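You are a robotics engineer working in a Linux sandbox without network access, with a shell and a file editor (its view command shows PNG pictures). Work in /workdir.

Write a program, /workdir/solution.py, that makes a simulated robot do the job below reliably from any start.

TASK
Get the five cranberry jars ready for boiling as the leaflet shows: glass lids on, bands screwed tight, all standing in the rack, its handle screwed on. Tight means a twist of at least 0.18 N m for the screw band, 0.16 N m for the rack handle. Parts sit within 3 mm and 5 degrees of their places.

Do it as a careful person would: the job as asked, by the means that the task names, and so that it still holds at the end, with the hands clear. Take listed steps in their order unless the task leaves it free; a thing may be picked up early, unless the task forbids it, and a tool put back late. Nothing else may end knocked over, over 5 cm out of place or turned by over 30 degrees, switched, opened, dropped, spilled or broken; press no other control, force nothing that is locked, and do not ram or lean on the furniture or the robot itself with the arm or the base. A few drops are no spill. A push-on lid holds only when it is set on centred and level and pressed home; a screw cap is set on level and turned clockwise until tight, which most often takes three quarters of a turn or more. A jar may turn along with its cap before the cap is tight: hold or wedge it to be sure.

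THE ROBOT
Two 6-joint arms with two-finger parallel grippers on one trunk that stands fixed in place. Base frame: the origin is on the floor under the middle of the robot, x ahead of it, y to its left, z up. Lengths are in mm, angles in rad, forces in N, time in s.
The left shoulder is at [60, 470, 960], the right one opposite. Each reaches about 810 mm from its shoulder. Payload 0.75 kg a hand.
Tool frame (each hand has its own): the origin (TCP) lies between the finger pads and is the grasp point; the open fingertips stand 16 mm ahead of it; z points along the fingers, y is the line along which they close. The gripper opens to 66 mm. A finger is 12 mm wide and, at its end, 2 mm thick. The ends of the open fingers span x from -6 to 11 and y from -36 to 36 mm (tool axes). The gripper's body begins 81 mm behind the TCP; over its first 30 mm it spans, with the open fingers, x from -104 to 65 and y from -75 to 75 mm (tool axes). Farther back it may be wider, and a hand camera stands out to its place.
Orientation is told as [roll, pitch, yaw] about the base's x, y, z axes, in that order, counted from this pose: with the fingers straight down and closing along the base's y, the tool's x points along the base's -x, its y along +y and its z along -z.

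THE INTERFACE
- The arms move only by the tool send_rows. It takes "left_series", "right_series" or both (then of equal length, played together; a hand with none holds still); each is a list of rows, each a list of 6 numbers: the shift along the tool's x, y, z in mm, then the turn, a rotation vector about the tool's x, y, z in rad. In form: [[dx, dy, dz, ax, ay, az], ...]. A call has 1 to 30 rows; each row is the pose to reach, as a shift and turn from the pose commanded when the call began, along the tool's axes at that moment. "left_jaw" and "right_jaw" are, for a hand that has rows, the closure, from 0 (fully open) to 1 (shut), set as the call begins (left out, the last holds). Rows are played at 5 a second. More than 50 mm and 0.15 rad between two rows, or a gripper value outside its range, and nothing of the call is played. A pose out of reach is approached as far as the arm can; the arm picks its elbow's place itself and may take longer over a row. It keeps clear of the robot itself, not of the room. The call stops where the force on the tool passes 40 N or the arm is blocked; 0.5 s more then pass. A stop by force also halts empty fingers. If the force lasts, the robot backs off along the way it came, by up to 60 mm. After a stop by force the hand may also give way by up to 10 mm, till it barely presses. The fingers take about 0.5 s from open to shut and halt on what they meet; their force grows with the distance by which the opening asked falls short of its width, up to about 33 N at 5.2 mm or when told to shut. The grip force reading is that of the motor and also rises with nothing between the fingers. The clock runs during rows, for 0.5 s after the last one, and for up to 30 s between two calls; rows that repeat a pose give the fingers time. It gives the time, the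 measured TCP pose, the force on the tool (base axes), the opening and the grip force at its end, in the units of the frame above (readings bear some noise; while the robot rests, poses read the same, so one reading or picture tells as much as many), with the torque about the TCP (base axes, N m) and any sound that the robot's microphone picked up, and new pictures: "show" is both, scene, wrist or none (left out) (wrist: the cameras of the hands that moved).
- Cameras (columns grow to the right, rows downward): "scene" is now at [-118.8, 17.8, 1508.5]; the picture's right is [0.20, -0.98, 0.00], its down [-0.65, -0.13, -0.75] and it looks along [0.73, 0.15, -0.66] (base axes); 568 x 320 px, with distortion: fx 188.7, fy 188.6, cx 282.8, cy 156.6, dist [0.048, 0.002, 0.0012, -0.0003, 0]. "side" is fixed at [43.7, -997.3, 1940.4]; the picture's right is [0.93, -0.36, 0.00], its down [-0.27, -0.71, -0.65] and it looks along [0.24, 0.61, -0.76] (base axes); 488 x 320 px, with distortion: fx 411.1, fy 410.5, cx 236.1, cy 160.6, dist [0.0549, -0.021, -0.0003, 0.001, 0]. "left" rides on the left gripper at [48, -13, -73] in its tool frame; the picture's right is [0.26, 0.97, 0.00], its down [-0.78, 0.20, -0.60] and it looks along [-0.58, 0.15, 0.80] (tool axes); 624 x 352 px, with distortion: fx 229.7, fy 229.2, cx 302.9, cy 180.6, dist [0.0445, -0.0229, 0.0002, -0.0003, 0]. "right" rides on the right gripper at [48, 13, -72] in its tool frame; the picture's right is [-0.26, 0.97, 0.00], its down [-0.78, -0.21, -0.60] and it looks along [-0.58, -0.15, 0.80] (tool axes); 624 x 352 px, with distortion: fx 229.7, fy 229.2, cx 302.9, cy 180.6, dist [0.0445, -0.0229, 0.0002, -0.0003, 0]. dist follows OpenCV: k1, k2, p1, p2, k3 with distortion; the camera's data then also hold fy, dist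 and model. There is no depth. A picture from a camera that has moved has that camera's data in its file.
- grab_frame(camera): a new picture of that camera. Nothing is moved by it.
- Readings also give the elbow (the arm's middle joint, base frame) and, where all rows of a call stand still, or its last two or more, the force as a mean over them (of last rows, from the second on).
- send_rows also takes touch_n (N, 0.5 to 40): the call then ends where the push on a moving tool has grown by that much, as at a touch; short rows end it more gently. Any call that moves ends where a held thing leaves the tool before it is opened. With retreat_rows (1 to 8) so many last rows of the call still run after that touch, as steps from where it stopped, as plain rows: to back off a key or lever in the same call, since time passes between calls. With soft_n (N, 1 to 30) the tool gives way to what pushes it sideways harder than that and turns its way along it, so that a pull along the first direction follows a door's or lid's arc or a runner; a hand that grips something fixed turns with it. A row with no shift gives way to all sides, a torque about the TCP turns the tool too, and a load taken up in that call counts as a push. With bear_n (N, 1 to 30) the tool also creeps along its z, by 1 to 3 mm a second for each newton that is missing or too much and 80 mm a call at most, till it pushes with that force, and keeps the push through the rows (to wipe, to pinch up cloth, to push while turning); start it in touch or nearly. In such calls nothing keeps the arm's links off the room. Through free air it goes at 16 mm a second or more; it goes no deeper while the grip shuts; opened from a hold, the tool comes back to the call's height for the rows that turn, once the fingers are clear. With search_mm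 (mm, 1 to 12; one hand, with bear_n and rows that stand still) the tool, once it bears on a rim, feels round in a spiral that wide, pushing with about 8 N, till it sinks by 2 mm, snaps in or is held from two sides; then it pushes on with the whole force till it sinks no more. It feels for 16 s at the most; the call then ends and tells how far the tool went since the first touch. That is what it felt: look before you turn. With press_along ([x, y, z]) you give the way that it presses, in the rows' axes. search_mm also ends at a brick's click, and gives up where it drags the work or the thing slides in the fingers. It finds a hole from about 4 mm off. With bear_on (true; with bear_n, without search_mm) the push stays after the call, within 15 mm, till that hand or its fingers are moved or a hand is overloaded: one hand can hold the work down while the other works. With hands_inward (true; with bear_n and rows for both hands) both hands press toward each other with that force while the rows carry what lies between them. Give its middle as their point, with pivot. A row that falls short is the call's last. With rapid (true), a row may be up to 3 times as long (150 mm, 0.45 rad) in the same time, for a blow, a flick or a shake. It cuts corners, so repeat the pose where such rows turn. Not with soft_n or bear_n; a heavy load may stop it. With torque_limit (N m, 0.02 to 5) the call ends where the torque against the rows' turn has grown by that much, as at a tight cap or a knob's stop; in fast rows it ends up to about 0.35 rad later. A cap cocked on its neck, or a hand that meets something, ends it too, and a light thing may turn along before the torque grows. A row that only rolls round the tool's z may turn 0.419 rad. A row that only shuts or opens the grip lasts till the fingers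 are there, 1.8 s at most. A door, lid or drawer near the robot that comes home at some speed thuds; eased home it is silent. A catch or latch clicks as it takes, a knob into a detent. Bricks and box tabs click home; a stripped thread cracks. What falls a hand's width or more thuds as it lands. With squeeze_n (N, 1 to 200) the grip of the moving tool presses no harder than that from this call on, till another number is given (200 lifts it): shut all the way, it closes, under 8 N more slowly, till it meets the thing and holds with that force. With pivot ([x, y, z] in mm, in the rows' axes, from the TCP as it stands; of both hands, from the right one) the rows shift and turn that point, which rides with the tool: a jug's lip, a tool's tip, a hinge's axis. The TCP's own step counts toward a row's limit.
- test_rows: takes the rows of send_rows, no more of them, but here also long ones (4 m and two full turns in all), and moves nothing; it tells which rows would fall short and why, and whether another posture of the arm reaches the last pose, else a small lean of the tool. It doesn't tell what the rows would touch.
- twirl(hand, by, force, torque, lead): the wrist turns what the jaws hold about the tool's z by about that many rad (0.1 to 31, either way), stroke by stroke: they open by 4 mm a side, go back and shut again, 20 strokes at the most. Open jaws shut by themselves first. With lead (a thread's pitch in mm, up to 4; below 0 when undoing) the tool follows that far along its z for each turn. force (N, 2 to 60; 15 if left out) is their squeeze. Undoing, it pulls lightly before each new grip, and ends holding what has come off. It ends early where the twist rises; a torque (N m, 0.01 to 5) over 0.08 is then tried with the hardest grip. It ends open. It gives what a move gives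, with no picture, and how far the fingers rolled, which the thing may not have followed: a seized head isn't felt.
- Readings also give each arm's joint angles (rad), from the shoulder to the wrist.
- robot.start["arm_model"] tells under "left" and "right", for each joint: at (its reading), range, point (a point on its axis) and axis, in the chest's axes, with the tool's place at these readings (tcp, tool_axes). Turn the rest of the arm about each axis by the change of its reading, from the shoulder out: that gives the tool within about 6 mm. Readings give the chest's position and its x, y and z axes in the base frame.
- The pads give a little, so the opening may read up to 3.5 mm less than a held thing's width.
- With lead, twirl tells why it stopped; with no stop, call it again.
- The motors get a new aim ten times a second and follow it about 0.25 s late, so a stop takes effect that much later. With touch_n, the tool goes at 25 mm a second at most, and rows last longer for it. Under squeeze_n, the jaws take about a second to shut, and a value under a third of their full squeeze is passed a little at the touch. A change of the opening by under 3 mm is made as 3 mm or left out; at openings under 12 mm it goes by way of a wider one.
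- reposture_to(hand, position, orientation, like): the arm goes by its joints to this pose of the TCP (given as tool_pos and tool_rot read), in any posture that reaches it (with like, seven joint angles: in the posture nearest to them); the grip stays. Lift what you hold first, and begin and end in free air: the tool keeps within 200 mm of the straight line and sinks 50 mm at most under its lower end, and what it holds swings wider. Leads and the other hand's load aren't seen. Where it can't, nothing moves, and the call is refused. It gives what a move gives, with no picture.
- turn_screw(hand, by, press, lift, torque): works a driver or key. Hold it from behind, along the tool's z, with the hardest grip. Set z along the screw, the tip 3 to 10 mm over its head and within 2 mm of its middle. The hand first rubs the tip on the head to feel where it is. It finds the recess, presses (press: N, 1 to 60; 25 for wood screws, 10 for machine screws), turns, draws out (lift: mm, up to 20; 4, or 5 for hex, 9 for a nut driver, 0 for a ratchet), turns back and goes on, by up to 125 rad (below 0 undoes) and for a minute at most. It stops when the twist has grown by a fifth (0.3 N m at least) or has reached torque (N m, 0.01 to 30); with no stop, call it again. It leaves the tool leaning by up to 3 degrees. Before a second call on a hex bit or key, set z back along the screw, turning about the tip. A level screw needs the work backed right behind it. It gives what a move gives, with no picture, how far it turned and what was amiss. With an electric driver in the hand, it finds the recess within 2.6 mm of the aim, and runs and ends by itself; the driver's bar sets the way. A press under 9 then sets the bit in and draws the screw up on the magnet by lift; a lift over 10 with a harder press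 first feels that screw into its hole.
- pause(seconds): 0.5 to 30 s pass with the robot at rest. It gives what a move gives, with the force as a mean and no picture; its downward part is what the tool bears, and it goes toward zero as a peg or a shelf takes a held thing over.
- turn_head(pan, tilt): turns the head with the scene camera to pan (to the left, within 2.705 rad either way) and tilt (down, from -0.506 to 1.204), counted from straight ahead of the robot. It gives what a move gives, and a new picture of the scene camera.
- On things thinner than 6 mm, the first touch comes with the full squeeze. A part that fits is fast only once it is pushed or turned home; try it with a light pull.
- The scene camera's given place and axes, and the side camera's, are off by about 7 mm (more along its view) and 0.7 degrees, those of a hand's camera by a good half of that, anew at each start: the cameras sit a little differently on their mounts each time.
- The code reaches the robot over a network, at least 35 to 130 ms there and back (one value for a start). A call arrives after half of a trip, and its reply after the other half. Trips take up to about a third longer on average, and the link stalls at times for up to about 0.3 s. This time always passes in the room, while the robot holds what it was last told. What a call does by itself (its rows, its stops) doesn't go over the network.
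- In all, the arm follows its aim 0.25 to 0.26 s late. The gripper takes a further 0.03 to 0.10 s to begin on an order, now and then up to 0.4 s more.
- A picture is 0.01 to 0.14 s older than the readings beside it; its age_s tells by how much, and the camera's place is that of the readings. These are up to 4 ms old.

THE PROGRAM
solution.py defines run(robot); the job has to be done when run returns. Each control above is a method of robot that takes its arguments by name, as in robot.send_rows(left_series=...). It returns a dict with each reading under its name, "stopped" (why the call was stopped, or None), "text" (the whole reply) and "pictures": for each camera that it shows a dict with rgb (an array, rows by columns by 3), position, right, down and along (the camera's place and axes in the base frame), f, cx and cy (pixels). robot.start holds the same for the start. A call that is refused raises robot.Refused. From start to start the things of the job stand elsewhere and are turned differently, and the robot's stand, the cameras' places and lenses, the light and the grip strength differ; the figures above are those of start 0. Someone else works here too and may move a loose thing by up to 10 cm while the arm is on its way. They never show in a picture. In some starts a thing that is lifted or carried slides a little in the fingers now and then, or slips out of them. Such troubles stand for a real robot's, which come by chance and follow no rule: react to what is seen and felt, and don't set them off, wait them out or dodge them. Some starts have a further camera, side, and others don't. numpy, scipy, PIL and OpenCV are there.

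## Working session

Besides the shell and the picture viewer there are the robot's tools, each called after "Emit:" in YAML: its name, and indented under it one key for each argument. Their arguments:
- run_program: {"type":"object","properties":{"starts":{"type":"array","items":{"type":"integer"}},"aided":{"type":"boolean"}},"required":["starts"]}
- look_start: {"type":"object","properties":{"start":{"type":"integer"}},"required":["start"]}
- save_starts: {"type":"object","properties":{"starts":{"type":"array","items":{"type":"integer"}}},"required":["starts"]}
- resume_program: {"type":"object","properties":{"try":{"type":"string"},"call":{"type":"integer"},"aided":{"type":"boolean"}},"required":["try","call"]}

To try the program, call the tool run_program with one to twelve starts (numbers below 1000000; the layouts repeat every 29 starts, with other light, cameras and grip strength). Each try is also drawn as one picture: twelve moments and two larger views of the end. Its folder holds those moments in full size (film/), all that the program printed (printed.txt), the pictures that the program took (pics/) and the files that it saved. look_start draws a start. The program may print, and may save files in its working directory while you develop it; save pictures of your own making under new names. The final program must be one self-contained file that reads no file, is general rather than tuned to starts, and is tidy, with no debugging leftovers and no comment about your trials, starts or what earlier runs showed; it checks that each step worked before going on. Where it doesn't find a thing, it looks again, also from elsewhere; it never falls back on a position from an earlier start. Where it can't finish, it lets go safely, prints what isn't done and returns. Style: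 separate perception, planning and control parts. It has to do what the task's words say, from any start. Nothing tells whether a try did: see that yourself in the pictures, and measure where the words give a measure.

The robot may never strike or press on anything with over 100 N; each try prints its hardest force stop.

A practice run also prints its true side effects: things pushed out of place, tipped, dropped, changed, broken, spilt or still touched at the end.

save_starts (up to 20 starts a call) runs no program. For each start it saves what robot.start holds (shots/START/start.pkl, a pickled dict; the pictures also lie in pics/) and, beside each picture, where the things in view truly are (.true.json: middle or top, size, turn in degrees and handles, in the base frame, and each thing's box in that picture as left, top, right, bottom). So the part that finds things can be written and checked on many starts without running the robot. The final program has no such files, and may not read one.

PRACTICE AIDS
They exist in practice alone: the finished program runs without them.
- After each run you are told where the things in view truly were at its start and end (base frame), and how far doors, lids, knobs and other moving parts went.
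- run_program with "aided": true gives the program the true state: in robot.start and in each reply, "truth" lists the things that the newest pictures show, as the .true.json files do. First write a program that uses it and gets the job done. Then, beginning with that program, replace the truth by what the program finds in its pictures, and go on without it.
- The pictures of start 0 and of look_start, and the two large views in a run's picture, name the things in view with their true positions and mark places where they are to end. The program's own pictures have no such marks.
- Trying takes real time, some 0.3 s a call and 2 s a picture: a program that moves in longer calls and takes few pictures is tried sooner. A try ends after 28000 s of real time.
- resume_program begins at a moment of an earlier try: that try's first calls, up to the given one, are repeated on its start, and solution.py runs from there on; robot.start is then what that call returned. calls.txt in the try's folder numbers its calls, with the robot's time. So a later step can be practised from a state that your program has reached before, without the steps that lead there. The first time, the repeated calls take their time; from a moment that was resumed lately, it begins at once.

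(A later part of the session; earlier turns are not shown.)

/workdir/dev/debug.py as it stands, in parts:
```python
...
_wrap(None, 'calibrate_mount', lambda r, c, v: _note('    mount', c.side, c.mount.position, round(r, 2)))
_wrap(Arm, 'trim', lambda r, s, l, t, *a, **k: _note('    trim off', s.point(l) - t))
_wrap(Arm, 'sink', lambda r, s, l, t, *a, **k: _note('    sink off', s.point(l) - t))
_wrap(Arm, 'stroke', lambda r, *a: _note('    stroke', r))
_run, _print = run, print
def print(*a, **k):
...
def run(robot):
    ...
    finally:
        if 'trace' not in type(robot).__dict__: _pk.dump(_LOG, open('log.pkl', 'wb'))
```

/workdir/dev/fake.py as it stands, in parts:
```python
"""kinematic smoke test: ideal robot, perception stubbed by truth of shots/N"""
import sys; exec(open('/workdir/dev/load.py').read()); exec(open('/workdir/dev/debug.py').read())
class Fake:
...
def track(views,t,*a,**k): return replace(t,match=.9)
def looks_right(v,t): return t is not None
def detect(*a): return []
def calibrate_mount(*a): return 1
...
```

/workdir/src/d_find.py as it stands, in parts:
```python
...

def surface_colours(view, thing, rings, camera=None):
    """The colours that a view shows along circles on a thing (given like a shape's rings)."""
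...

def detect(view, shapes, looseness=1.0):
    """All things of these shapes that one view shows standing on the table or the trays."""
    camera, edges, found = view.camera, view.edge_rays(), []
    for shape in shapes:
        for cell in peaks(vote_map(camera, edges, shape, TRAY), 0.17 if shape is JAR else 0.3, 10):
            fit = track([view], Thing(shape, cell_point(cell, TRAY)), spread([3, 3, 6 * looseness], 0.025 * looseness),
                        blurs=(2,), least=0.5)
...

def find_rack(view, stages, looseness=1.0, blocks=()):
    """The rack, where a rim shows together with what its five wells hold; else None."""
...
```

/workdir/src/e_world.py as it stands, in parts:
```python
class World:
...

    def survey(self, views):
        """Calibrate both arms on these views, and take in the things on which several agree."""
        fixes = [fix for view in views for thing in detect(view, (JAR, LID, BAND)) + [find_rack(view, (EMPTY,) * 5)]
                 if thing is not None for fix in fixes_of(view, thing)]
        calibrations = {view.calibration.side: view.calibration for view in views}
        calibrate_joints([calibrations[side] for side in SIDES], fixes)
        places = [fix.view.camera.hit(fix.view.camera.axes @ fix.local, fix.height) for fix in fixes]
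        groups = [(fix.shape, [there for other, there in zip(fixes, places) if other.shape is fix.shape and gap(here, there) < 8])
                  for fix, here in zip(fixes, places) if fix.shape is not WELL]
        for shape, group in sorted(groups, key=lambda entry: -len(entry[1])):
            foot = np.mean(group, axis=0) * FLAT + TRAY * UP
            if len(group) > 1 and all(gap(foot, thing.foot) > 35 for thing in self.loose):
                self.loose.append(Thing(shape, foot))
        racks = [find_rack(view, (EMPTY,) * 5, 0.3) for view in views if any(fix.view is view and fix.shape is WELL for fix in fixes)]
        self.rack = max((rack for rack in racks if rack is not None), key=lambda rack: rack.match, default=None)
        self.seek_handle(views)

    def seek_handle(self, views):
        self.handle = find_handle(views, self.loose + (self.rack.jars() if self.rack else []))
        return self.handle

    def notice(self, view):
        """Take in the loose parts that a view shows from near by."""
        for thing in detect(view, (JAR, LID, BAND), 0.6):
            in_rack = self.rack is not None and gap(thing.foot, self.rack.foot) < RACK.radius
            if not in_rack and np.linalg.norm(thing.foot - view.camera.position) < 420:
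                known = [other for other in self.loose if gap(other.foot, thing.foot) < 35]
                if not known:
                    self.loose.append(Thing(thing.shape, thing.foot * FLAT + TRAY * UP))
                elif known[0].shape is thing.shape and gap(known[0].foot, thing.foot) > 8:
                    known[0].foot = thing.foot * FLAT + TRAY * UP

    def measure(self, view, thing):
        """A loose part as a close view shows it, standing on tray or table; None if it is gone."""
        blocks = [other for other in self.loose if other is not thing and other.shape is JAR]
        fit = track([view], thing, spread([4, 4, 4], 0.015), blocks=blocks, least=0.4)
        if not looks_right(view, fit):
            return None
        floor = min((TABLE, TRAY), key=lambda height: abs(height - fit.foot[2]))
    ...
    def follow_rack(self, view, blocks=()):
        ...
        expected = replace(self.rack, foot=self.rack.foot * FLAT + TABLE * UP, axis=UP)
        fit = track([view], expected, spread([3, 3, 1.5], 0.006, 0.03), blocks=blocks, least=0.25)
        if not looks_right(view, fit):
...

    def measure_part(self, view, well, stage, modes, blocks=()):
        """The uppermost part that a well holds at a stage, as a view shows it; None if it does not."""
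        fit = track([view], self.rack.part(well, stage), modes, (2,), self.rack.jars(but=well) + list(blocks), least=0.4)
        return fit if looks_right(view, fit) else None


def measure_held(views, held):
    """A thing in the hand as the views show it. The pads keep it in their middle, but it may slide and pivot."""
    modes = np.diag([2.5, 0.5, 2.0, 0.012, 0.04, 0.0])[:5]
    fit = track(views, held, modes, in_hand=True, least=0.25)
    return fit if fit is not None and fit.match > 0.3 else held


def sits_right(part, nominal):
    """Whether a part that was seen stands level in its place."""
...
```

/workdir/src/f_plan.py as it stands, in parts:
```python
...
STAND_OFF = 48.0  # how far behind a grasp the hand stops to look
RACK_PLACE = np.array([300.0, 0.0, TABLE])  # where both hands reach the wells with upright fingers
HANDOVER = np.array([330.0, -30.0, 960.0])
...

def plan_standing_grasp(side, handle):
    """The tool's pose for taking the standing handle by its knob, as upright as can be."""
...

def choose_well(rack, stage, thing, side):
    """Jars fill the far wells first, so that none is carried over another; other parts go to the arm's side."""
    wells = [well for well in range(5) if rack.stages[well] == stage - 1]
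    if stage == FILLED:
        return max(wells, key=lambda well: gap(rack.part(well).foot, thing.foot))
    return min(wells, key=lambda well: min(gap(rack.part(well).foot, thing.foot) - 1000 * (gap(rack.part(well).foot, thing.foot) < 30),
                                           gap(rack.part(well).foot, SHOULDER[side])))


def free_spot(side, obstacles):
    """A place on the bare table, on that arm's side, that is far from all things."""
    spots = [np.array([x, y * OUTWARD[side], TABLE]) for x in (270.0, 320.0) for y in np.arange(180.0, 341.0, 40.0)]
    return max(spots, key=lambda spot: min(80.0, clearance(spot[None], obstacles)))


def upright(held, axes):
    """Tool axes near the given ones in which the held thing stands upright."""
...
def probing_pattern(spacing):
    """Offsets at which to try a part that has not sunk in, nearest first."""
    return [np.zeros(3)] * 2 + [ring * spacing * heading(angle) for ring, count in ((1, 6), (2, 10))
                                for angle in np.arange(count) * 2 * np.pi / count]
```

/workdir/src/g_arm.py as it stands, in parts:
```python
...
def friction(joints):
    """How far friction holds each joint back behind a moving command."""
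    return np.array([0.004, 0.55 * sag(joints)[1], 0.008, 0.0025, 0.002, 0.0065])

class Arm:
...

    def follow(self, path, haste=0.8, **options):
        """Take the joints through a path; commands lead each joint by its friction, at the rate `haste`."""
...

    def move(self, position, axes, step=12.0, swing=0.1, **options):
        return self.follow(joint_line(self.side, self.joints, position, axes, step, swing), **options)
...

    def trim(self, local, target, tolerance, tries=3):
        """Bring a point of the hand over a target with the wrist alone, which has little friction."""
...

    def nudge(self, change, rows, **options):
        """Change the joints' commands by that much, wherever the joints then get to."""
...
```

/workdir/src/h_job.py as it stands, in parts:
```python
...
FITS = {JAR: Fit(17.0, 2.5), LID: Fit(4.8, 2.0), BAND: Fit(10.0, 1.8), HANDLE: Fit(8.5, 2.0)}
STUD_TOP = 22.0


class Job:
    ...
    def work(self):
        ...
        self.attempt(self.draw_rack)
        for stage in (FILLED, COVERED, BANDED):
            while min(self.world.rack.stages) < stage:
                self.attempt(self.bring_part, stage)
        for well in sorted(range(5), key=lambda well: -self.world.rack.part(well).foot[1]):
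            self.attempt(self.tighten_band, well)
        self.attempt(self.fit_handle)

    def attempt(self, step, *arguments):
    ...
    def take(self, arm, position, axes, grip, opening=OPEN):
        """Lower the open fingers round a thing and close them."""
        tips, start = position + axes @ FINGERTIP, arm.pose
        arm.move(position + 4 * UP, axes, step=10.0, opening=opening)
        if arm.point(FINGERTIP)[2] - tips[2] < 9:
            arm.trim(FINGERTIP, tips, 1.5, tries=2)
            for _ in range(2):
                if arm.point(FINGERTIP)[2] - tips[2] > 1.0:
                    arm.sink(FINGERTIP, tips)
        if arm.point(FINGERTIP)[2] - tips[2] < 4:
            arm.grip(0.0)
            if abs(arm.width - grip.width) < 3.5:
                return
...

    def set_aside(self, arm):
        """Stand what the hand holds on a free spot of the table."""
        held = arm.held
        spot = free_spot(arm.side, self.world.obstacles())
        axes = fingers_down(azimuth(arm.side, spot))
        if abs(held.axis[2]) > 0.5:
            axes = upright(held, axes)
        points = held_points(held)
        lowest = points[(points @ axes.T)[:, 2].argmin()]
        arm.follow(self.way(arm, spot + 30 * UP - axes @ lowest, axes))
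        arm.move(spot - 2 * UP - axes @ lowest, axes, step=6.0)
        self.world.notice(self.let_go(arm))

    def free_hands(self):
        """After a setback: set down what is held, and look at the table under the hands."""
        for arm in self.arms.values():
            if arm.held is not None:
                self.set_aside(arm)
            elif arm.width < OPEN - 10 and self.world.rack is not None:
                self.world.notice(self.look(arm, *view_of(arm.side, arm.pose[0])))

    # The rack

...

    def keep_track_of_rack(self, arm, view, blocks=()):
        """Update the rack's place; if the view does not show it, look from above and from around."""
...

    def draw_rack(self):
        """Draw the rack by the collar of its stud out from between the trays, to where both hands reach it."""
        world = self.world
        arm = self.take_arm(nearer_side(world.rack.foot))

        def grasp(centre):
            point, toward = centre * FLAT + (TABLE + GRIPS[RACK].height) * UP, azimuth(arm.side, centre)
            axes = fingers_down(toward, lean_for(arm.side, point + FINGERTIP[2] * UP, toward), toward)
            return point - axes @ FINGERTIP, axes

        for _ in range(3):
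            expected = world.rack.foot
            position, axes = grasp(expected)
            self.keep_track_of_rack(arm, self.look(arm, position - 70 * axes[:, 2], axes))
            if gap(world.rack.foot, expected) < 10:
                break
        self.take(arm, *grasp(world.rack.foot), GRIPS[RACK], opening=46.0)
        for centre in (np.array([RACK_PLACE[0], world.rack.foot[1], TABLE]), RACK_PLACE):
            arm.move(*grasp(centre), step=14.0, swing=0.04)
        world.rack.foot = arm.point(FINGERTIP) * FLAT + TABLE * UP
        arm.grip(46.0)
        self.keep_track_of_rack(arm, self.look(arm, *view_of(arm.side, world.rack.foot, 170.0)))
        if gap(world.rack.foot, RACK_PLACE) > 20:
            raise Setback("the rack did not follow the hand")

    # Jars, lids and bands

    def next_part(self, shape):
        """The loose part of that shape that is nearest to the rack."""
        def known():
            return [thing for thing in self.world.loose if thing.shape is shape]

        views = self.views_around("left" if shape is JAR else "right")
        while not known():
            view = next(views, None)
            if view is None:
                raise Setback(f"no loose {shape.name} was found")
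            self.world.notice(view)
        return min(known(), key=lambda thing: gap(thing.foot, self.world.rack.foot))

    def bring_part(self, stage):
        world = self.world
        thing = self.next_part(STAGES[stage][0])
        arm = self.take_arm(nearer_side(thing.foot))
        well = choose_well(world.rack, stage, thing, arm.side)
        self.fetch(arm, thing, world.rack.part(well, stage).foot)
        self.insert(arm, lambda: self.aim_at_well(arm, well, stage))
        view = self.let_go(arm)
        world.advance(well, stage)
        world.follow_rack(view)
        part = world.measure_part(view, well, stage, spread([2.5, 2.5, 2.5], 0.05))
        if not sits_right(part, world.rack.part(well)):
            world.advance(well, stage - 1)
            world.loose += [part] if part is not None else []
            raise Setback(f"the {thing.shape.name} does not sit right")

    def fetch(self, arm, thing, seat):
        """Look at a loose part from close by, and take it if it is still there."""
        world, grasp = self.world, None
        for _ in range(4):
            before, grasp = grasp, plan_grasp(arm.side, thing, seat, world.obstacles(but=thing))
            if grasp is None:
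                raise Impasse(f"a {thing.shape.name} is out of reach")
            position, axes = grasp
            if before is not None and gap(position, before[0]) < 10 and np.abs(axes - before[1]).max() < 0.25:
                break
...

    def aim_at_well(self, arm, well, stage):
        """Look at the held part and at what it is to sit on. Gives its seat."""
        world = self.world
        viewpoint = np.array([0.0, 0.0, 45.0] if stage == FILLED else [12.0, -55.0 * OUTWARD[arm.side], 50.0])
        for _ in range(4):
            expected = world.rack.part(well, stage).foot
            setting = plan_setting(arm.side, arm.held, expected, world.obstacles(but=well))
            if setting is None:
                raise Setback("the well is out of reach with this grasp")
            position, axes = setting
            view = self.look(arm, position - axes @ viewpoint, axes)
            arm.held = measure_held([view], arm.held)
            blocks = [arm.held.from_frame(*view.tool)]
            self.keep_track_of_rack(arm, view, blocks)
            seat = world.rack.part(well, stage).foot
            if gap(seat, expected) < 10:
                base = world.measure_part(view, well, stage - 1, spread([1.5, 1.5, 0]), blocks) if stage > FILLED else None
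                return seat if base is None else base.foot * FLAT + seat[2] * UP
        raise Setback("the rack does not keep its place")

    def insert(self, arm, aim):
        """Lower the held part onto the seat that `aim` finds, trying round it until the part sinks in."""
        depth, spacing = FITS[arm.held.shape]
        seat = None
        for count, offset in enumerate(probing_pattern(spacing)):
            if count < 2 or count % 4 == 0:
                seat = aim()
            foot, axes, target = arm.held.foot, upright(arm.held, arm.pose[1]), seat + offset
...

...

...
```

```bash
cd /workdir; cat > dev/t42.py <<'E'
exec(open('/workdir/dev/t41.py').read().split("for sh in")[0])
for o in O:
    if o['shape']=='band'==o['lab'] and len(o['ring'])>7 and gold(o['ring']).mean()<.5: print(o['run'],o['top'].round(),'m %.2f dist %.0f'%(o['match'],o['dist']),np.median(o['ring'],0).round(),np.median(o['mid'],0).round(),gold(o['ring']).mean().round(2))
E
python3 dev/t42.py | head -24; python3 dev/lp.py 017_start1 -l | cut -c1-1500;  python3 dev/lp.py 017_start1 8 9 10 11 12 3 -c 2 -s 0.9
```

```text
015_start52 [449. 287. 770.] m 0.92 dist 422 [207. 207. 188.] [37. 29. 20.] 0.0
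015_start52 [450. 373. 770.] m 0.95 dist 484 [205. 206. 202.] [42. 32. 19.] 0.0
015_start52 [449. 287. 770.] m 0.92 dist 434 [252. 251. 245.] [55. 44. 32.] 0.0
015_start52 [450. 374. 770.] m 0.91 dist 500 [250. 248. 244.] [57. 47. 31.] 0.0
015_start53 [442. 375. 770.] m 0.86 dist 330 [239. 234. 169.] [25. 21. 17.] 0.28
015_start53 [442. 290. 770.] m 0.92 dist 410 [253. 253. 251.] [92. 78. 37.] 0.0
015_start53 [441. 377. 770.] m 0.92 dist 474 [253. 253. 250.] [109.  93.  50.] 0.0
015_start53 [441. 289. 770.] m 0.93 dist 414 [251. 253. 251.] [76. 67. 32.] 0.0
015_start53 [441. 376. 770.] m 0.94 dist 477 [250. 253. 250.] [104.  97.  46.] 0.0
015_start53 [445. -89. 770.] m 0.96 dist 510 [232. 240. 211.] [42. 35. 19.] 0.0
015_start54 [451. 375. 770.] m 0.89 dist 330 [253. 251. 187.] [27. 21. 18.] 0.23
015_start54 [437. 294. 770.] m 0.90 dist 417 [254. 254. 249.] [76. 61. 21.] 0.0
015_start54 [451. 377. 770.] m 0.88 dist 482 [252. 252. 248.] [85. 71. 31.] 0.0
015_start54 [436. 294. 770.] m 0.88 dist 412 [249. 249. 245.] [84. 70. 28.] 0.0
015_start54 [450. 376. 770.] m 0.82 dist 477 [248. 248. 244.] [95. 82. 38.] 0.0
015_start55 [447. 322. 770.] m 0.95 dist 444 [228. 225. 224.] [85. 66. 23.] 0.0
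015_start55 [446. 236. 770.] m 0.93 dist 385 [227. 224. 222.] [77. 58. 23.] 0.0
015_start55 [446. 237. 770.] m 0.92 dist 391 [250. 248. 247.] [91. 68. 24.] 0.0
015_start55 [448. 323. 770.] m 0.95 dist 451 [250. 248. 245.] [92. 71. 26.] 0.0
015_start56 [450. 288. 770.] m 0.94 dist 419 [253. 251. 242.] [85. 64. 25.] 0.0
015_start56 [450. 374. 770.] m 0.95 dist 482 [252. 248. 238.] [84. 66. 26.] 0.02
015_start56 [450. 288. 770.] m 0.91 dist 414 [251. 241. 234.] [84. 62. 24.] 0.0
015_start56 [450. 375. 770.] m 0.95 dist 477 [245. 235. 225.] [73. 53. 19.] 0.16
015_start56 [449. -91. 770.] m 0.95 dist 506 [243. 232. 216.] [53. 36. 16.] 0.0
0s:start 0r:start 0l:start 0s:start 2r:survey.look 3r:survey.look 4r:survey.look 5r:survey.look 6r:survey.look 8l:survey.look 9l:survey.look 10l:survey.look 11l:survey.look 12l:survey.look 13l:draw_rack.look 22l:draw_rack.look 23l:bring_part.fetch.look 29l:bring_part.insert.aim_at_well.look 38l:bring_part.let_go 39l:bring_part.fetch.look 44l:bring_part.insert.aim_at_well.look 53l:bring_part.insert.aim_at_well.look 67l:bring_part.let_go 68l:bring_part.fetch.look 72l:bring_part.insert.aim_at_well.look 73l:free_hands.look 74l:bring_part.fetch.look 78l:bring_part.insert.aim_at_well.look 87l:bring_part.let_go 88l:bring_part.fetch.look 92l:bring_part.insert.aim_at_well.look 101l:bring_part.let_go 102l:bring_part.fetch.look 106l:bring_part.insert.aim_at_well.look 113l:bring_part.let_go 115r:bring_part.fetch.look 120r:bring_part.insert.aim_at_well.look 128r:bring_part.let_go 129r:bring_part.fetch.look 135r:bring_part.insert.aim_at_well.look 136r:bring_part.insert.aim_at_well.keep_track_of_rack.look 144r:bring_part.insert.aim_at_well.look 145r:bring_part.insert.aim_at_well.keep_track_of_rack.look 164r:bring_part.let_go 165r:bring_part.fetch.look 169r:bring_part.insert.aim_at_well.look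 177r:bring_part.let_go 178r:bring_part.fetch.look 183r:bring_part.insert.aim_at_well.look 184r:bring_part.insert.aim_at_well.keep_track_of_rack.look 192r:bring_part.insert.aim_at_well.look 214r:bring_part.insert.aim_at_well.look 236r:bring_part.insert.aim_at_well.look 265r:bring_part.insert.aim_at_well.l
```

View /workdir/view/a.png

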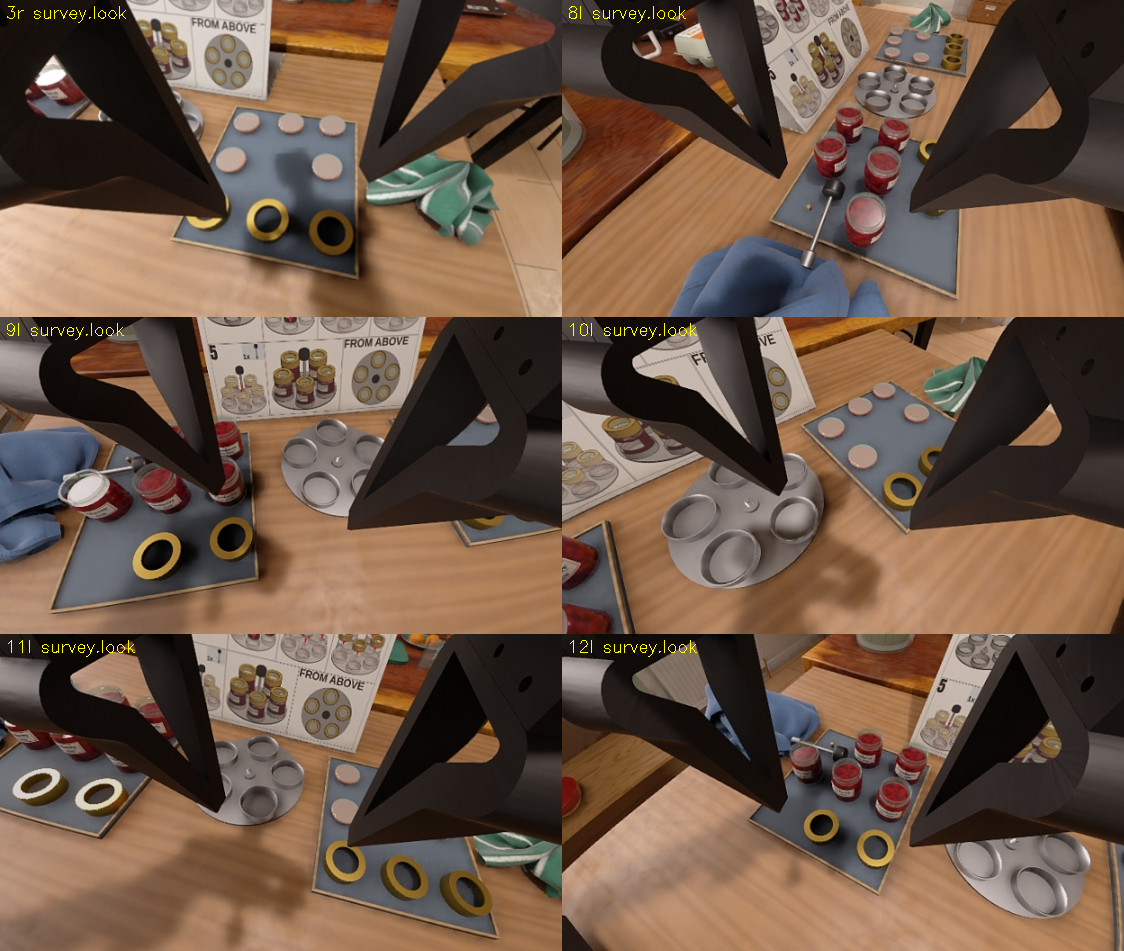

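```bash
cd /workdir; python3 - <<'E'
def sub(f,a,b):
    s=open(f).read(); assert s.count(a)==1,(f,a,s.count(a)); open(f,'w').write(s.replace(a,b))
def between(f,a,b,new):
    s=open(f).read(); i=s.index(a); j=s.index(b,i) if b else len(s); open(f,'w').write(s[:i]+new+s[j:])
f='src/d_find.py'
between(f,'def surface_colours','def find_rack','''def surface_colours(view, thing, rings):
    """The colours that a view shows along circles on a thing (given like a shape's rings)."""
    camera = view.camera
    points = outline(Thing(Shape("probe", 0, 0, rings, ()), thing.foot, thing.axis), camera.position, 2.5)[0]
    return sample(view.colour, camera.project(points[view.shows(points, camera)]))


def disc(height, radii=(5.0, 10.0, 15.0)):
    return [(radius, height, "all") for radius in radii]


def share_of(test, colours):
    return test(*colours.T).sum() / (len(colours) + 3)


def cranberry(red, green, blue):
    return (red - green > 0.25 * (red + green + 10)) & (blue > 0.8 * green)


def golden(red, green, blue):
    return (green - blue > 0.33 * (green + 10)) & (red > 0.95 * green) & (red < 1.55 * green)


def pale(*channels):
    return (np.min(channels, axis=0) > 70) & (np.ptp(channels, axis=0) < 0.33 * np.max(channels, axis=0))


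def looks_right(view, thing):
    """Whether outline and colours suit a thing that is expected there. Level faces may show only glare."""
    if thing is None:
        return False
    shape = thing.shape
    if shape is JAR:
        rings = disc(54.0, (8.0, 16.0)) + [(27.0, 17.0, "facing"), (27.0, 38.0, "facing")]
        return thing.match > 0.36 and share_of(cranberry, surface_colours(view, thing, rings)) > 0.1
    if shape is BAND:
        rings = disc(shape.height, (23.0,)) + [(28.2, 7.0, "facing"), (28.2, 14.0, "facing")]
        return thing.match > 0.5 and share_of(golden, surface_colours(view, thing, rings)) > 0.15
    if shape is LID:
        middle, rim = (surface_colours(view, thing, rings) for rings in (disc(shape.height), disc(shape.height, (21.0,))))
        return thing.match > 0.36 and share_of(pale, middle) > 0.6 and share_of(golden, rim) < 0.2
    return thing.match > 0.35


def unmistakable(view, thing):
    """The stricter test for a thing that turns up in a search."""
    if not looks_right(view, thing):
        return False
    if thing.shape is LID:
        greys = surface_colours(view, thing, disc(LID.height, (5.0, 10.0, 15.0, 20.0))).mean(1)
        return thing.match > 0.62 and np.percentile(np.abs(greys / np.median(greys) - 1), 80) < 0.07
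    return thing.shape is JAR or thing.match > 0.66


def detect(view, shapes, looseness=1.0, height=TRAY):
    """All things of these shapes that one view shows standing at about that height."""
    camera, edges, found = view.camera, view.edge_rays(), []
    for shape in shapes:
        for cell in peaks(vote_map(camera, edges, shape, height), 0.17 if shape is JAR else 0.3, 12):
            fit = track([view], Thing(shape, cell_point(cell, height)), spread([3, 3, 6 * looseness], 0.025 * looseness),
                        blurs=(2,), least=0.5)
            if unmistakable(view, fit):
                found.append(fit)
    found.sort(key=lambda thing: -thing.match)
    return [thing for i, thing in enumerate(found) if all(gap(thing.foot, other.foot) > 30 for other in found[:i])]


''')
E
cat > dev/t43.py <<'E'
# visibility of the target in the aim view, by viewpoint
exec(open('/workdir/dev/ds.py').read())
for run in ('017_start1','017_start2','017_start3','017_start22'):
  L,cal=calibs(run)
  for side in SIDES:
    r=[r for t,r in L if side in r['pictures']][1]
    for shape,base,w in ((LID,JAR,47),(BAND,LID,54)):
        v=View(cal[side],{**r,side+'_grip_width':w}); row=[]
        for lean in (0,.14):
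          ax=np.array([-np.sin(lean),0,-np.cos(lean)]); held=Thing(shape,FINGERTIP-GRIPS[shape].height*ax,ax)
          for vp in ((12,-55,50),(4,-58,50),(0,-58,50),(-10,-58,50),(-20,-58,45),(-20,-50,45),(-35,-45,45),(-45,-30,45),(-50,0,45),(0,0,45),(-10,-45,35)):
            vp=np.array(vp,float)*[1,OUTWARD[side],1]; axes=upright(held,fingers_down(0)); seat=np.array([300,0,811.]); pos=seat-axes@held.foot-axes@vp
            m=cal[side].mount; cam=Camera(m.lens,pos+axes@m.position,axes@m.axes); t=Thing(base,seat-(62*UP if base is JAR else 0))
            p=outline(t,cam.position)[0]; p=p[p[:,2]>800]; row.append('%.2f'%v.shows(p,cam,[held.from_frame(pos,axes)]).mean())
          row.append('|')
        print(run[4:],side[0],shape.name.ljust(4),' '.join(row))
E
python3 dev/t43.py
```

```text
start1 l lid  1.00 1.00 1.00 0.78 0.59 0.53 0.33 0.12 0.17 0.35 0.54 | 0.94 1.00 1.00 0.86 0.63 0.54 0.33 0.13 0.19 0.35 0.55 |
start1 l band 0.98 0.91 0.79 0.60 0.49 0.42 0.23 0.12 0.00 0.14 0.44 | 1.00 0.93 0.79 0.60 0.47 0.42 0.19 0.12 0.00 0.00 0.42 |
start1 r lid  0.82 1.00 0.96 0.76 0.58 0.51 0.31 0.11 0.17 0.30 0.52 | 0.81 1.00 1.00 0.80 0.60 0.52 0.30 0.11 0.18 0.30 0.53 |
start1 r band 0.79 0.86 0.72 0.60 0.49 0.40 0.23 0.12 0.00 0.00 0.44 | 0.84 0.88 0.70 0.58 0.47 0.40 0.14 0.12 0.00 0.00 0.42 |
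start2 l lid  0.93 1.00 0.95 0.75 0.57 0.49 0.31 0.13 0.17 0.33 0.51 | 0.90 1.00 1.00 0.80 0.57 0.51 0.29 0.12 0.18 0.33 0.53 |
start2 l band 0.86 0.79 0.70 0.58 0.47 0.40 0.23 0.14 0.00 0.09 0.42 | 0.84 0.79 0.70 0.58 0.47 0.40 0.19 0.12 0.00 0.00 0.42 |
start2 r lid  0.88 1.00 0.98 0.71 0.57 0.48 0.31 0.12 0.11 0.35 0.51 | 0.86 1.00 1.00 0.75 0.58 0.48 0.31 0.12 0.14 0.33 0.53 |
start2 r band 0.74 0.77 0.67 0.56 0.47 0.37 0.21 0.12 0.00 0.09 0.42 | 0.74 0.77 0.67 0.56 0.47 0.37 0.16 0.12 0.00 0.00 0.42 |
start3 l lid  0.88 1.00 0.98 0.77 0.58 0.51 0.33 0.11 0.17 0.30 0.53 | 0.87 1.00 1.00 0.82 0.60 0.52 0.33 0.12 0.18 0.31 0.53 |
start3 l band 0.81 0.88 0.74 0.60 0.49 0.42 0.26 0.12 0.00 0.05 0.44 | 0.86 0.88 0.72 0.58 0.47 0.40 0.16 0.14 0.00 0.00 0.42 |
start3 r lid  1.00 1.00 1.00 0.82 0.61 0.52 0.34 0.13 0.13 0.35 0.54 | 0.95 1.00 1.00 0.90 0.63 0.54 0.35 0.16 0.16 0.35 0.55 |
start3 r band 1.00 0.93 0.74 0.60 0.49 0.42 0.23 0.09 0.00 0.14 0.42 | 1.00 0.95 0.74 0.60 0.49 0.42 0.21 0.12 0.00 0.00 0.44 |
start22 l lid  0.88 1.00 0.95 0.73 0.57 0.48 0.30 0.13 0.17 0.30 0.51 | 0.87 1.00 1.00 0.78 0.57 0.49 0.29 0.12 0.19 0.30 0.53 |
start22 l band 0.84 0.77 0.70 0.58 0.47 0.40 0.23 0.14 0.00 0.00 0.42 | 0.81 0.79 0.70 0.56 0.47 0.40 0.19 0.12 0.00 0.00 0.42 |
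start22 r lid  0.94 1.00 0.96 0.72 0.57 0.48 0.31 0.12 0.16 0.30 0.52 | 0.92 1.00 1.00 0.80 0.57 0.51 0.29 0.11 0.17 0.31 0.53 |
start22 r band 0.86 0.77 0.70 0.58 0.47 0.40 0.26 0.12 0.00 0.09 0.42 | 0.86 0.79 0.70 0.56 0.47 0.40 0.16 0.12 0.00 0.00 0.42 |
```

```bash
cd /workdir; cat > dev/ed.py <<'E'
def sub(f,a,b):
    f='/workdir/'+f; s=open(f).read(); assert s.count(a)==1,(f,a,s.count(a)); open(f,'w').write(s.replace(a,b))
def between(f,a,b,new):
    f='/workdir/'+f; s=open(f).read(); assert s.count(a)==1,(f,a,s.count(a)); i=s.index(a); j=s.index(b,i) if b else len(s); open(f,'w').write(s[:i]+new+s[j:])
E
python3 - <<'E'
exec(open('/workdir/dev/ed.py').read())
f='src/d_find.py'
sub(f,'def detect(view, shapes, looseness=1.0, height=TRAY):\n    """All things of these shapes that one view shows standing at about that height."""','def detect(view, shapes, looseness=1.0):\n    """All things of these shapes that one view shows standing on the table or the trays."""')
sub(f,'vote_map(camera, edges, shape, height), 0.17','vote_map(camera, edges, shape, TRAY), 0.17')
sub(f,'Thing(shape, cell_point(cell, height)), spread([3, 3, 6','Thing(shape, cell_point(cell, TRAY)), spread([3, 3, 6')

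f='src/e_world.py'
between(f,'    def survey(self, views):','    def seek_handle','''    def survey(self, views):
        """Calibrate both arms on these views, and take in the things on which several agree."""
        fixes = [fix for view in views for thing in detect(view, (JAR, LID, BAND)) + [find_rack(view, (EMPTY,) * 5)]
                 if thing is not None for fix in fixes_of(view, thing)]
        calibrations = {view.calibration.side: view.calibration for view in views}
        calibrate_joints([calibrations[side] for side in SIDES], fixes)
        racks = [find_rack(view, (EMPTY,) * 5, 0.3) for view in dict.fromkeys(fix.view for fix in fixes if fix.shape is WELL)]
        self.rack = max((rack for rack in racks if rack is not None), key=lambda rack: rack.match, default=None)
        places = [fix.view.camera.hit(fix.view.camera.axes @ fix.local, fix.height) for fix in fixes]
        groups = [(fix.shape, [there for other, there in zip(fixes, places) if other.shape is fix.shape and gap(here, there) < 8])
                  for fix, here in zip(fixes, places) if fix.shape is not WELL]
        for shape, group in sorted(groups, key=lambda entry: -len(entry[1])):
            foot = np.mean(group, axis=0) * FLAT + TRAY * UP
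            if len(group) > 1 and not self.on_rack(foot) and all(gap(foot, thing.foot) > 35 for thing in self.loose):
                self.loose.append(Thing(shape, foot))
        self.seek_handle(views)

    def on_rack(self, point):
        return self.rack is not None and gap(point, self.rack.foot) < RACK.radius

    def jars(self, but=None):
        """All jars, as they may hide other things."""
        return [thing for thing in self.loose if thing.shape is JAR and thing is not but] + (self.rack.jars() if self.rack else [])

''')
between(f,'    def notice(self, view):','        if not looks_right(view, fit):\n            return None','''    def notice(self, view):
        """Take in the loose parts that a view shows from near by."""
        for thing in detect(view, (JAR, LID, BAND), 0.6):
            if self.on_rack(thing.foot) or np.linalg.norm(thing.foot - view.camera.position) > 420:
                continue
            known = next((other for other in self.loose if gap(other.foot, thing.foot) < 35), None)
            if known is None and view.shows(thing.at(thing.shape.height)[None], blocks=self.jars())[0]:
                self.loose.append(Thing(thing.shape, thing.foot * FLAT + TRAY * UP))
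            elif known is not None and known.shape is thing.shape and gap(known.foot, thing.foot) > 8:
                known.foot = thing.foot * FLAT + TRAY * UP

    def measure(self, view, thing):
        """A loose part as a close view shows it, standing on tray or table; None if it is gone."""
        blocks = self.jars(but=thing)
        fit = track([view], thing, spread([4, 4, 4], 0.015), blocks=blocks, least=0.4)
''')
sub(f,'spread([3, 3, 1.5], 0.006, 0.03)','spread([3, 3, 1.1], 0.006, 0.03)')
between(f,'    def measure_part(self','def measure_held','''    def measure_part(self, view, well, stage, modes, blocks=()):
        """The uppermost part that a well holds at a stage, as a view shows it; None if it does not."""
        fit = track([view], self.rack.part(well, stage), modes, (3, 1.5), self.rack.jars(but=well) + list(blocks), least=0.4)
        return fit if looks_right(view, fit) else None

    def measure_seat(self, view, well, stage, blocks):
        """Where the part of a stage has to sit, from what a view shows below it; None if it does not."""
        if stage == FILLED:
            return self.rack.part(well, stage).foot if self.follow_rack(view, blocks) else None
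        below = self.measure_part(view, well, stage - 1, spread([2.5, 2.5, 0.8]), blocks)
        return None if below is None else below.at(STAGES[stage][1] - STAGES[stage - 1][1])


''')
between(f,'def sits_right',None,'''def sits_right(part, seat):
    """Whether a part that was seen stands level on its seat."""
    return part is not None and gap(part.foot, seat) < 4.5 and abs(part.foot[2] - seat[2]) < 3.5 and part.axis[2] > np.cos(0.1)
''')

f='src/f_plan.py'
sub(f,'RACK_PLACE = np.array([300.0, 0.0, TABLE])  # where both hands reach the wells with upright fingers','RACK_PLACE = np.array([301.0, 5.0, TABLE])  # where both hands reach the wells with nearly upright fingers')
between(f,'def choose_well','def upright','''def choose_well(rack, stage, thing, side):
    """Jars fill the far wells first, so that none is carried over another; other parts go to the arm's side."""
    wells = [well for well in range(5) if rack.stages[well] == stage - 1]
    if stage == FILLED:
        return max(wells, key=lambda well: gap(rack.part(well).foot, thing.foot))
    return min(wells, key=lambda well: gap(rack.part(well).foot, SHOULDER[side]))


def free_spot(side, lean, obstacles):
    """A place on the bare table, on that arm's side, that is far from all things and leaves the hand room to lean."""
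    spots = [np.array([295.0 + 85 * lean, y * OUTWARD[side], TABLE]) for y in (260, 300, 220, 340, 180, 380)]
    return max(spots, key=lambda spot: min(70.0, clearance(spot[None], obstacles)))


''')

f='src/g_arm.py'
sub(f,'np.array([0.004, 0.55 * sag(joints)[1], 0.008, 0.0025, 0.002, 0.0065])','np.array([0.0025, 0.58 * sag(joints)[1], 0.007, 0.0012, 0.001, 0.0045])')
between(f,'    def follow(self','    def move(self','''    def follow(self, path, touching=False, **options):
        """Take the joints through a path, with commands that lead each joint by its friction.

        Unless the hand may end up `touching` something, the lag is learnt anew from where it ends.
        """
        while len(path) > 25:
            stopped, path = self.follow(path[:20], touching, opening=options.get("opening")), path[20:]
            if stopped:
                return stopped
        start = aim = self.readings
        slack, way, commands = self.slack(), np.zeros(6), []
        for goal in np.array(path) - self.calibration.offsets:
            moving = np.abs(goal - aim) > 0.0012
            way, aim = np.where(moving, np.sign(goal - aim), way), np.where(moving, goal, aim)
            slack = slack + moving * 0.8 * (-way * friction(goal) - slack)
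            commands.append(aim - sag(goal) - slack)
        stopped = self.send(commands, **options)
        if not stopped and not touching:
            end = self.readings
            slack = np.where((np.abs(end - start) > 0.002) & (way != 0), -way * friction(end), self.slack())
            self.lag += 0.65 * (sag(end) + slack - self.lag)
        return stopped

    def slack(self):
        """The part of each joint's lag that friction holds."""
        limit = friction(self.readings)
        return np.clip(self.lag - sag(self.readings), -limit, limit)

''')
between(f,'    def trim(self','    def nudge','''    def trim(self, local, target):
        """Bring a point of the hand over a target with the wrist alone, which has little friction."""
        if gap(self.point(local), target) > 1.5:
            self.follow([self.steer(local, target, [3, 4])] * 2)

    def lower(self, local, target):
        """Bring a point of the hand over a target and down to it, with no heavy joint but the shoulder's lift.

        Gives the height that is left.
        """
        height = self.point(local)[2] - target[2]
        path = [self.steer(local, target, [3, 4])] * 2
        path += [self.steer(local, target + left * UP, [1, 3, 4]) for left in np.arange(0, height, 4.0)[::-1]]
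        self.follow(path + path[-1:], touching=True)
        return self.point(local)[2] - target[2]

    def hoist(self, local, height):
        """Raise a point of the hand to a height, with no heavy joint but the shoulder's lift."""
        start = self.point(local)
        self.follow([self.steer(local, start * FLAT + z * UP, [1, 3, 4]) for z in np.linspace(start[2], height, 4)[1:]])

''')

f='src/h_job.py'
sub(f,'''        for stage in (FILLED, COVERED, BANDED):
            while min(self.world.rack.stages) < stage:
                self.attempt(self.bring_part, stage)
''','''        while min(self.world.rack.stages) < BANDED:
            self.attempt(self.bring_part, min(self.world.rack.stages) + 1)
''')
between(f,'        tips, start = position + axes @ FINGERTIP','            arm.grip(0.0)\n            if abs(arm.width - grip.width)','''        tips, start = position + axes @ FINGERTIP, arm.pose
        arm.move(position + 5 * UP, axes, step=10.0, opening=opening)
        left = arm.point(FINGERTIP)[2] - tips[2]
        for _ in range(2):
            if 1.5 < left < 11 or (left < 11 and gap(arm.point(FINGERTIP), tips) > 2.5):
                left = arm.lower(FINGERTIP, tips)
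        if left < 3.5:
''')
between(f,'    def set_aside(self','    def free_hands','''    def set_aside(self, arm):
        """Stand what the hand holds on a free spot of the table. Gives it as it then stands."""
        held = arm.held
        spot = free_spot(arm.side, abs(held.axis[0]), self.world.obstacles())
        axes = fingers_down(azimuth(arm.side, spot))
        if abs(held.axis[2]) > 0.5:
            axes = upright(held, axes)
        points = held_points(held)
        lowest = points[(points @ axes.T)[:, 2].argmin()]
        position = spot - axes @ held.at(held.shape.height / 2) * FLAT - (axes @ lowest)[2] * UP
        arm.follow(self.way(arm, position + 30 * UP, axes))
        arm.move(position + 8 * UP, axes, step=7.0)
        arm.lower(lowest, position + axes @ lowest - 2.5 * UP)
        thing = held.from_frame(*arm.pose)
        self.let_go(arm)
        if thing.shape is HANDLE:
            self.world.handle = thing
        else:
            self.world.loose.append(thing)
        return thing

''')
between(f,'    def keep_track_of_rack','    def draw_rack','''    def look_for_rack(self, arm):
        """Look for the rack from above, and if need be from around. Gives the view that shows it."""
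        for offset in (0 * X, 80 * X, 80 * Y, -80 * Y):
            view = self.look(arm, *view_of(arm.side, self.world.rack.foot + offset, 230.0))
            if self.world.follow_rack(view):
                return view
        raise Setback("the rack is not where it was")

''')
between(f,'    def draw_rack','    # Jars, lids and bands','''    def draw_rack(self):
        """Draw the rack by the collar of its stud out from between the trays, and turn one well away from the robot."""
        world = self.world
        arm = self.take_arm(nearer_side(world.rack.foot))
        for _ in range(3):
            expected = world.rack.foot
            position, axes = plan_rack_grasp(arm.side, expected)
            if not world.follow_rack(self.look(arm, position - 70 * axes[:, 2], axes)):
                self.look_for_rack(arm)
            elif gap(world.rack.foot, expected) < 10:
                break
        else:
            raise Setback("the rack does not keep its place")
        self.take(arm, *plan_rack_grasp(arm.side, world.rack.foot), GRIPS[RACK], opening=46.0)
        twist = -wrap(world.rack.yaw, 0.4 * np.pi)
        axes = fingers_down(azimuth(arm.side, world.rack.foot) + twist)
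        for centre in (np.array([RACK_PLACE[0], world.rack.foot[1], TABLE]), RACK_PLACE):
            arm.move(centre + GRIPS[RACK].height * UP - axes @ FINGERTIP, axes, step=14.0, swing=0.04)
        world.rack = replace(world.rack, foot=arm.point(FINGERTIP) * FLAT + TABLE * UP, yaw=world.rack.yaw + twist)
        arm.relax()
        arm.grip(46.0)
        self.look_for_rack(arm)
        if gap(world.rack.foot, RACK_PLACE) > 15:
            raise Setback("the rack did not follow the hand")

''')
between(f,'    def next_part','    def fetch(self','''    def next_part(self, shape):
        """The loose part of that shape that is nearest to the rack."""
        def known():
            return [thing for thing in self.world.loose if thing.shape is shape]

        views = (view for side in SIDES for view in self.views_around(side))
        while not known():
            view = next(views, None)
            if view is None:
                raise Impasse(f"no loose {shape.name} was found")
            self.world.notice(view)
        return min(known(), key=lambda thing: gap(thing.foot, self.world.rack.foot))

    def bring_part(self, stage):
        world = self.world
        thing = self.next_part(STAGES[stage][0])
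        arm = self.take_arm(nearer_side(thing.foot))
        well = choose_well(world.rack, stage, thing, arm.side)
        self.fetch(arm, thing, world.rack.part(well, stage).foot)
        if abs(arm.held.axis[0]) > STEEPEST_HOLD:
            self.fetch(arm, self.set_aside(arm), world.rack.part(well, stage).foot)
        seat = self.insert(arm, lambda: self.aim_at_well(arm, well, stage))
        self.check_part(arm, self.let_go(arm), well, stage, seat)

    def check_part(self, arm, view, well, stage, seat):
        """Count a part as in place if this view or a second one shows it so. If it sits askew, it counts as loose."""
        world = self.world
        world.advance(well, stage)
        if sits_right(world.measure_part(view, well, stage, spread([2.5, 2.5, 2.5], 0.04)), seat):
            return
        part = world.measure_part(self.look_for_rack(arm), well, stage, spread([4.0, 4.0, 3.0], 0.05))
        if not sits_right(part, world.rack.part(well).foot):
            world.advance(well, stage - 1)
            if part is not None and stage != TIGHT:
                world.loose.append(part)
            raise Setback(f"the {STAGES[stage][0].name} does not sit right")

''')
between(f,'    def aim_at_well','    # Screwing','''    def aim_at_well(self, arm, well, stage):
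        """Look at the held part and at what it is to sit on. Gives its seat."""
        world = self.world
        viewpoint = np.array([0.0, 0.0, 45.0] if stage == FILLED else [6.0, -58.0 * OUTWARD[arm.side], 50.0])
        for _ in range(4):
            expected = world.rack.part(well, stage).foot
            setting = plan_setting(arm.side, arm.held, expected, world.obstacles(but=well))
            if setting is None:
                raise Setback("the well is out of reach with this grasp")
            position, axes = setting
            view = self.look(arm, position - axes @ viewpoint, axes)
            arm.held = measure_held([view], arm.held)
            seat = world.measure_seat(view, well, stage, [arm.held.from_frame(*view.tool)])
            if seat is None:
                self.look_for_rack(arm)
            elif gap(seat, expected) < 10:
                return seat
        raise Setback("the seat is not seen")

    def insert(self, arm, aim):
        """Lower the held part onto the seat that `aim` finds, trying round it until the part sinks in."""
        depth, spacing = FITS[arm.held.shape]
        for count, offset in enumerate(probing_pattern(spacing)):
            if count % 3 == 0:
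                seat = aim()
                foot, axes = arm.held.foot, upright(arm.held, arm.pose[1])
                above = [seat + (depth + height) * UP - axes @ foot for height in (16, 7)]
                path = joint_line(arm.side, arm.joints, above[0], axes, 14.0)
                arm.follow(path + joint_line(arm.side, path[-1], above[1], axes, 5.0))
            arm.lower(foot, seat + offset + (depth - 7.5) * UP)
            if arm.point(foot)[2] - seat[2] < depth - min(depth / 2, 3.0):
                for _ in range(2):
                    if arm.point(foot)[2] - seat[2] > 1.5:
                        arm.lower(foot, seat + offset - 2.5 * UP)
                if arm.point(foot)[2] - seat[2] < 3.5:
                    return seat
            arm.hoist(foot, seat[2] + depth + 8)
        raise Setback(f"the {arm.held.shape.name} does not sink in")

''')
sub(f,'def screw_tight(self, arm, centre, force, least, most, turned=0.0):','def screw_tight(self, arm, centre, force, most, turned=0.0):')
sub(f,'arm.trim(ON_AXIS, centre, 1.0, tries=2)','arm.trim(ON_AXIS, centre)')
sub(f,'self.screw_tight(arm, seat, 8.0, 10.0, 32.0, turned)','self.screw_tight(arm, seat, 8.0, 32.0, turned)')
between(f,'            self.keep_track_of_rack(arm, view)\n            band','    # The handle','''            band = world.measure_part(view, well, BANDED, spread([2.5, 2.5, 1.5], 0.02))
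            if band is not None and gap(band.foot, expected) < 10:
                break
            self.look_for_rack(arm)
        else:
            raise Setback("the band is not seen on its jar")
        centre = band.foot * FLAT + (world.rack.part(well).foot[2] + GRIPS[BAND].height + 1) * UP
        self.take(arm, centre - axes @ ON_AXIS, axes, GRIPS[BAND])
        view = self.screw_tight(arm, centre, 26.0, 16.0)
        self.check_part(arm, view, well, TIGHT, band.foot * FLAT + world.rack.part(well, TIGHT).foot[2] * UP)

''')
sub(f,'''        self.keep_track_of_rack(arm, views[-1], [arm.held.from_frame(*views[-1].tool)])
''','''        if not world.follow_rack(views[-1], [arm.held.from_frame(*views[-1].tool)]):
            raise Setback("the rack is not where it was")
''')
sub(f,'STUD_TOP = 22.0\n','STUD_TOP = 22.0\nSTEEPEST_HOLD = 0.25  # a part that had to be taken with more lean is set down and taken anew\n')
f='src/f_plan.py'
sub(f,'def plan_standing_grasp','''def plan_rack_grasp(side, centre):
    """The tool's pose for taking the rack by the collar of its stud."""
    point, toward = centre * FLAT + (TABLE + GRIPS[RACK].height) * UP, azimuth(side, centre)
    axes = fingers_down(toward, lean_for(side, point + FINGERTIP[2] * UP, toward), toward)
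    return point - axes @ FINGERTIP, axes


def plan_standing_grasp''')
sub(f,'[np.zeros(3)] * 2 + [ring','[np.zeros(3)] * 4 + [ring')
sub(f,'((1, 6), (2, 10))','((1, 6), (2, 8))')
f='dev/debug.py'
sub(f,"_wrap(Arm, 'trim', lambda r, s, l, t, *a, **k: _note('    trim off', s.point(l) - t))\n_wrap(Arm, 'sink', lambda r, s, l, t, *a, **k: _note('    sink off', s.point(l) - t))","_wrap(Arm, 'lower', lambda r, s, l, t, *a, **k: _note('    lower off', s.point(l) - t))")
sub(f,"_run, _print = run, print",'''_STATES, _attempt = {}, Job.attempt
def _plain(t): return None if t is None else (t.shape.name, t.foot.tolist(), t.axis.tolist(), float(t.yaw), t.stages)
def attempt(job, step, *a):
    w = job.world; _note('STEP', len(_LOG) - 1, step.__name__, *a)
    _STATES[len(_LOG) - 1] = dict(loose=[_plain(t) for t in w.loose], rack=_plain(w.rack), handle=_plain(w.handle), arms={h: dict(lens=[x.tolist() for x in m.calibration.mount.lens],
        p=m.calibration.mount.position.tolist(), R=m.calibration.mount.axes.tolist(), o=m.calibration.offsets.tolist(), lag=m.lag.tolist()) for h, m in job.arms.items()})
    return _attempt(job, step, *a)
Job.attempt = attempt
_run, _print = run, print''')
sub(f,"_pk.dump(_LOG, open('log.pkl', 'wb'))","_pk.dump(_LOG, open('log.pkl', 'wb')); _pk.dump(_STATES, open('states.pkl', 'wb'))")
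E
cat > dev/resume.py <<'E'
"""dev/resume.py RUN idx : builds a practice solution.py that goes on from that STEP of the run (resume_program call=idx)"""
import sys,pickle,os
S=pickle.load(open(f'/workdir/runs/{sys.argv[1]}/states.pkl','rb'))[int(sys.argv[2])]
open('/tmp/res.py','w').write('_S = '+repr(S)+'''
def _thing(p): return None if p is None else Thing({s.name: s for s in (JAR, LID, BAND, RACK, HANDLE)}[p[0]], np.array(p[1]), np.array(p[2]), p[3], tuple(p[4]))
def _ci(c, side, start):
    a = _S['arms'][side]; c.side, c.offsets, c.mount = side, np.array(a['o']), Camera(tuple(np.array(x) for x in a['lens']), np.array(a['p']), np.array(a['R']))
Calibration.__init__ = _ci
def survey(job):
    w = job.world; w.loose, w.rack, w.handle = [_thing(t) for t in _S['loose']], _thing(_S['rack']), _thing(_S['handle'])
    for h, m in job.arms.items(): m.lag = np.array(_S['arms'][h]['lag'])
def draw_rack(job): pass
Job.survey, Job.draw_rack = survey, draw_rack
''')
os.system('/workdir/dev/build.sh d /tmp/res.py')
E
python3 - <<'E'
exec(open('/workdir/dev/ed.py').read())
sub('src/h_job.py','''        for well in sorted(range(5), key=lambda well: -self.world.rack.part(well).foot[1]):
            self.attempt(self.tighten_band, well)
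''','''        for well in sorted(range(5), key=lambda well: -self.world.rack.part(well).foot[1]):
            if self.world.rack.stages[well] < TIGHT:
                self.attempt(self.tighten_band, well)
''')
sub('dev/fake.py','def looks_right(v,t): return t is not None','def looks_right(v,t): return t is not None\nunmistakable=looks_right')
E
python3 dev/fake.py 1 2 12 22
```

```text
Still running in the background as job /tmp/bash_jobs.1000/17eac466ffcf (pid 5347).
```

```bash
cd /workdir; cat /tmp/bash_jobs.1000/17eac466ffcf/stdout | head; cat /tmp/bash_jobs.1000/17eac466ffcf/stderr | tail; kill -- -$(cat /tmp/bash_jobs.1000/17eac466ffcf/pid); wc -l /tmp/fake_trace.txt; grep -n -E 'STEP|!!' /tmp/fake_trace.txt | head -30; tail -20 /tmp/fake_trace.txt | cut -c1-200
```

```text
140 /tmp/fake_trace.txt
1:STEP 0 survey
14:STEP 12 draw_rack
27:STEP 21 bring_part 1
45:STEP 31 bring_part 1
63:STEP 41 bring_part 1
81:STEP 51 bring_part 1
99:STEP 61 bring_part 1
117:STEP 71 bring_part 2
134:STEP 81 bring_part 2
74 r t172(2) bring_part.fetch.pick_up.take.move n5 tip [535.1 -89.  764.2] z(0.110 0.087) q6 -0.00 F [0 0 0] Tz 0 w 66.0  
75 r t173(2) bring_part.fetch.pick_up.take.lower n5 tip [535.1 -89.1 759. ] z(0.109 0.086) q6 -0.00 F [0 0 0] Tz 0 w 66.0  
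    lower off [ 0.1 -0.1  0. ]
76 r t175(2) bring_part.fetch.pick_up.take.grip n3 tip [535.1 -89.1 759. ] z(0.109 0.086) q6 -0.00 F [0 0 0] Tz 0 w 47.1  
77 r t178(2) bring_part.insert.aim_at_well.look n15 tip [296.5 -60.8 869.3] z(0.055 0.127) q6 -0.14 F [0 0 0] Tz 0 w 47.1 PIC 
    held lid [ 4.9  0.  23.1] ax(-0.139 -0.000) m0.00 -> lid [ 4.9  0.  23.1] ax(-0.139 -0.000) m0.90  est [296.4 -60.8 867.7]
    part 3 jar [243.2 -37.1 749. ] ax(0.000 0.000) m0.90 rel [0. 0. 0.] 
78 r t181(2) bring_part.insert n7 tip [243.2 -37.1 830.8] z(0.054 0.128) q6 -0.00 F [0 0 0] Tz 0 w 47.1  
79 r t183(2) bring_part.insert.lower n7 tip [243.3 -37.1 816.2] z(0.050 0.118) q6 -0.00 F [0 0 0] Tz 0 w 47.1  
    lower off [ 0. -0. -0.]
80 r t184(2) bring_part.let_go.grip n2 tip [243.3 -37.1 816.2] z(0.050 0.118) q6 -0.00 F [0 0 0] Tz 0 w 66.0  
81 r t186(2) bring_part.let_go n6 tip [240.9 -42.7 863.8] z(0.050 0.118) q6 -0.00 F [0 0 0] Tz 0 w 66.0 PIC 
    part 3 lid [243.2 -37.1 811. ] ax(0.000 0.000) m0.90 rel [0. 0. 0.] 
STEP 81 bring_part 2
82 r t189(2) bring_part.fetch.look n15 tip [ 604.1 -101.8  802.3] z(0.398 0.269) q6 -0.00 F [0 0 0] Tz 0 w 66.0 PIC 
    measure lid [623. -89. 751.] ax(0.000 0.000) m0.90 
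83 r t191(2) bring_part.fetch.pick_up.take.move n5 tip [623.1 -89.  765.1] z(0.397 0.269) q6 -0.00 F [0 0 0] Tz 0 w 66.0  
84 r t193(2) bring_part.fetch.pick_up.take.lower n5 tip [623.  -89.  759.9] z(0.397 0.269) q6 -0.00 F [0 0 0] Tz 0 w 66.0  
    lower off [-0.  -0.  -0.1]
85 r t194(2) bring_part.fetch.pick_up.take.grip n3 tip [623.  -89.  759.9] z(0.397 0.269) q6 -0.00 F [0 0 0] Tz 0 w 47.1  
```

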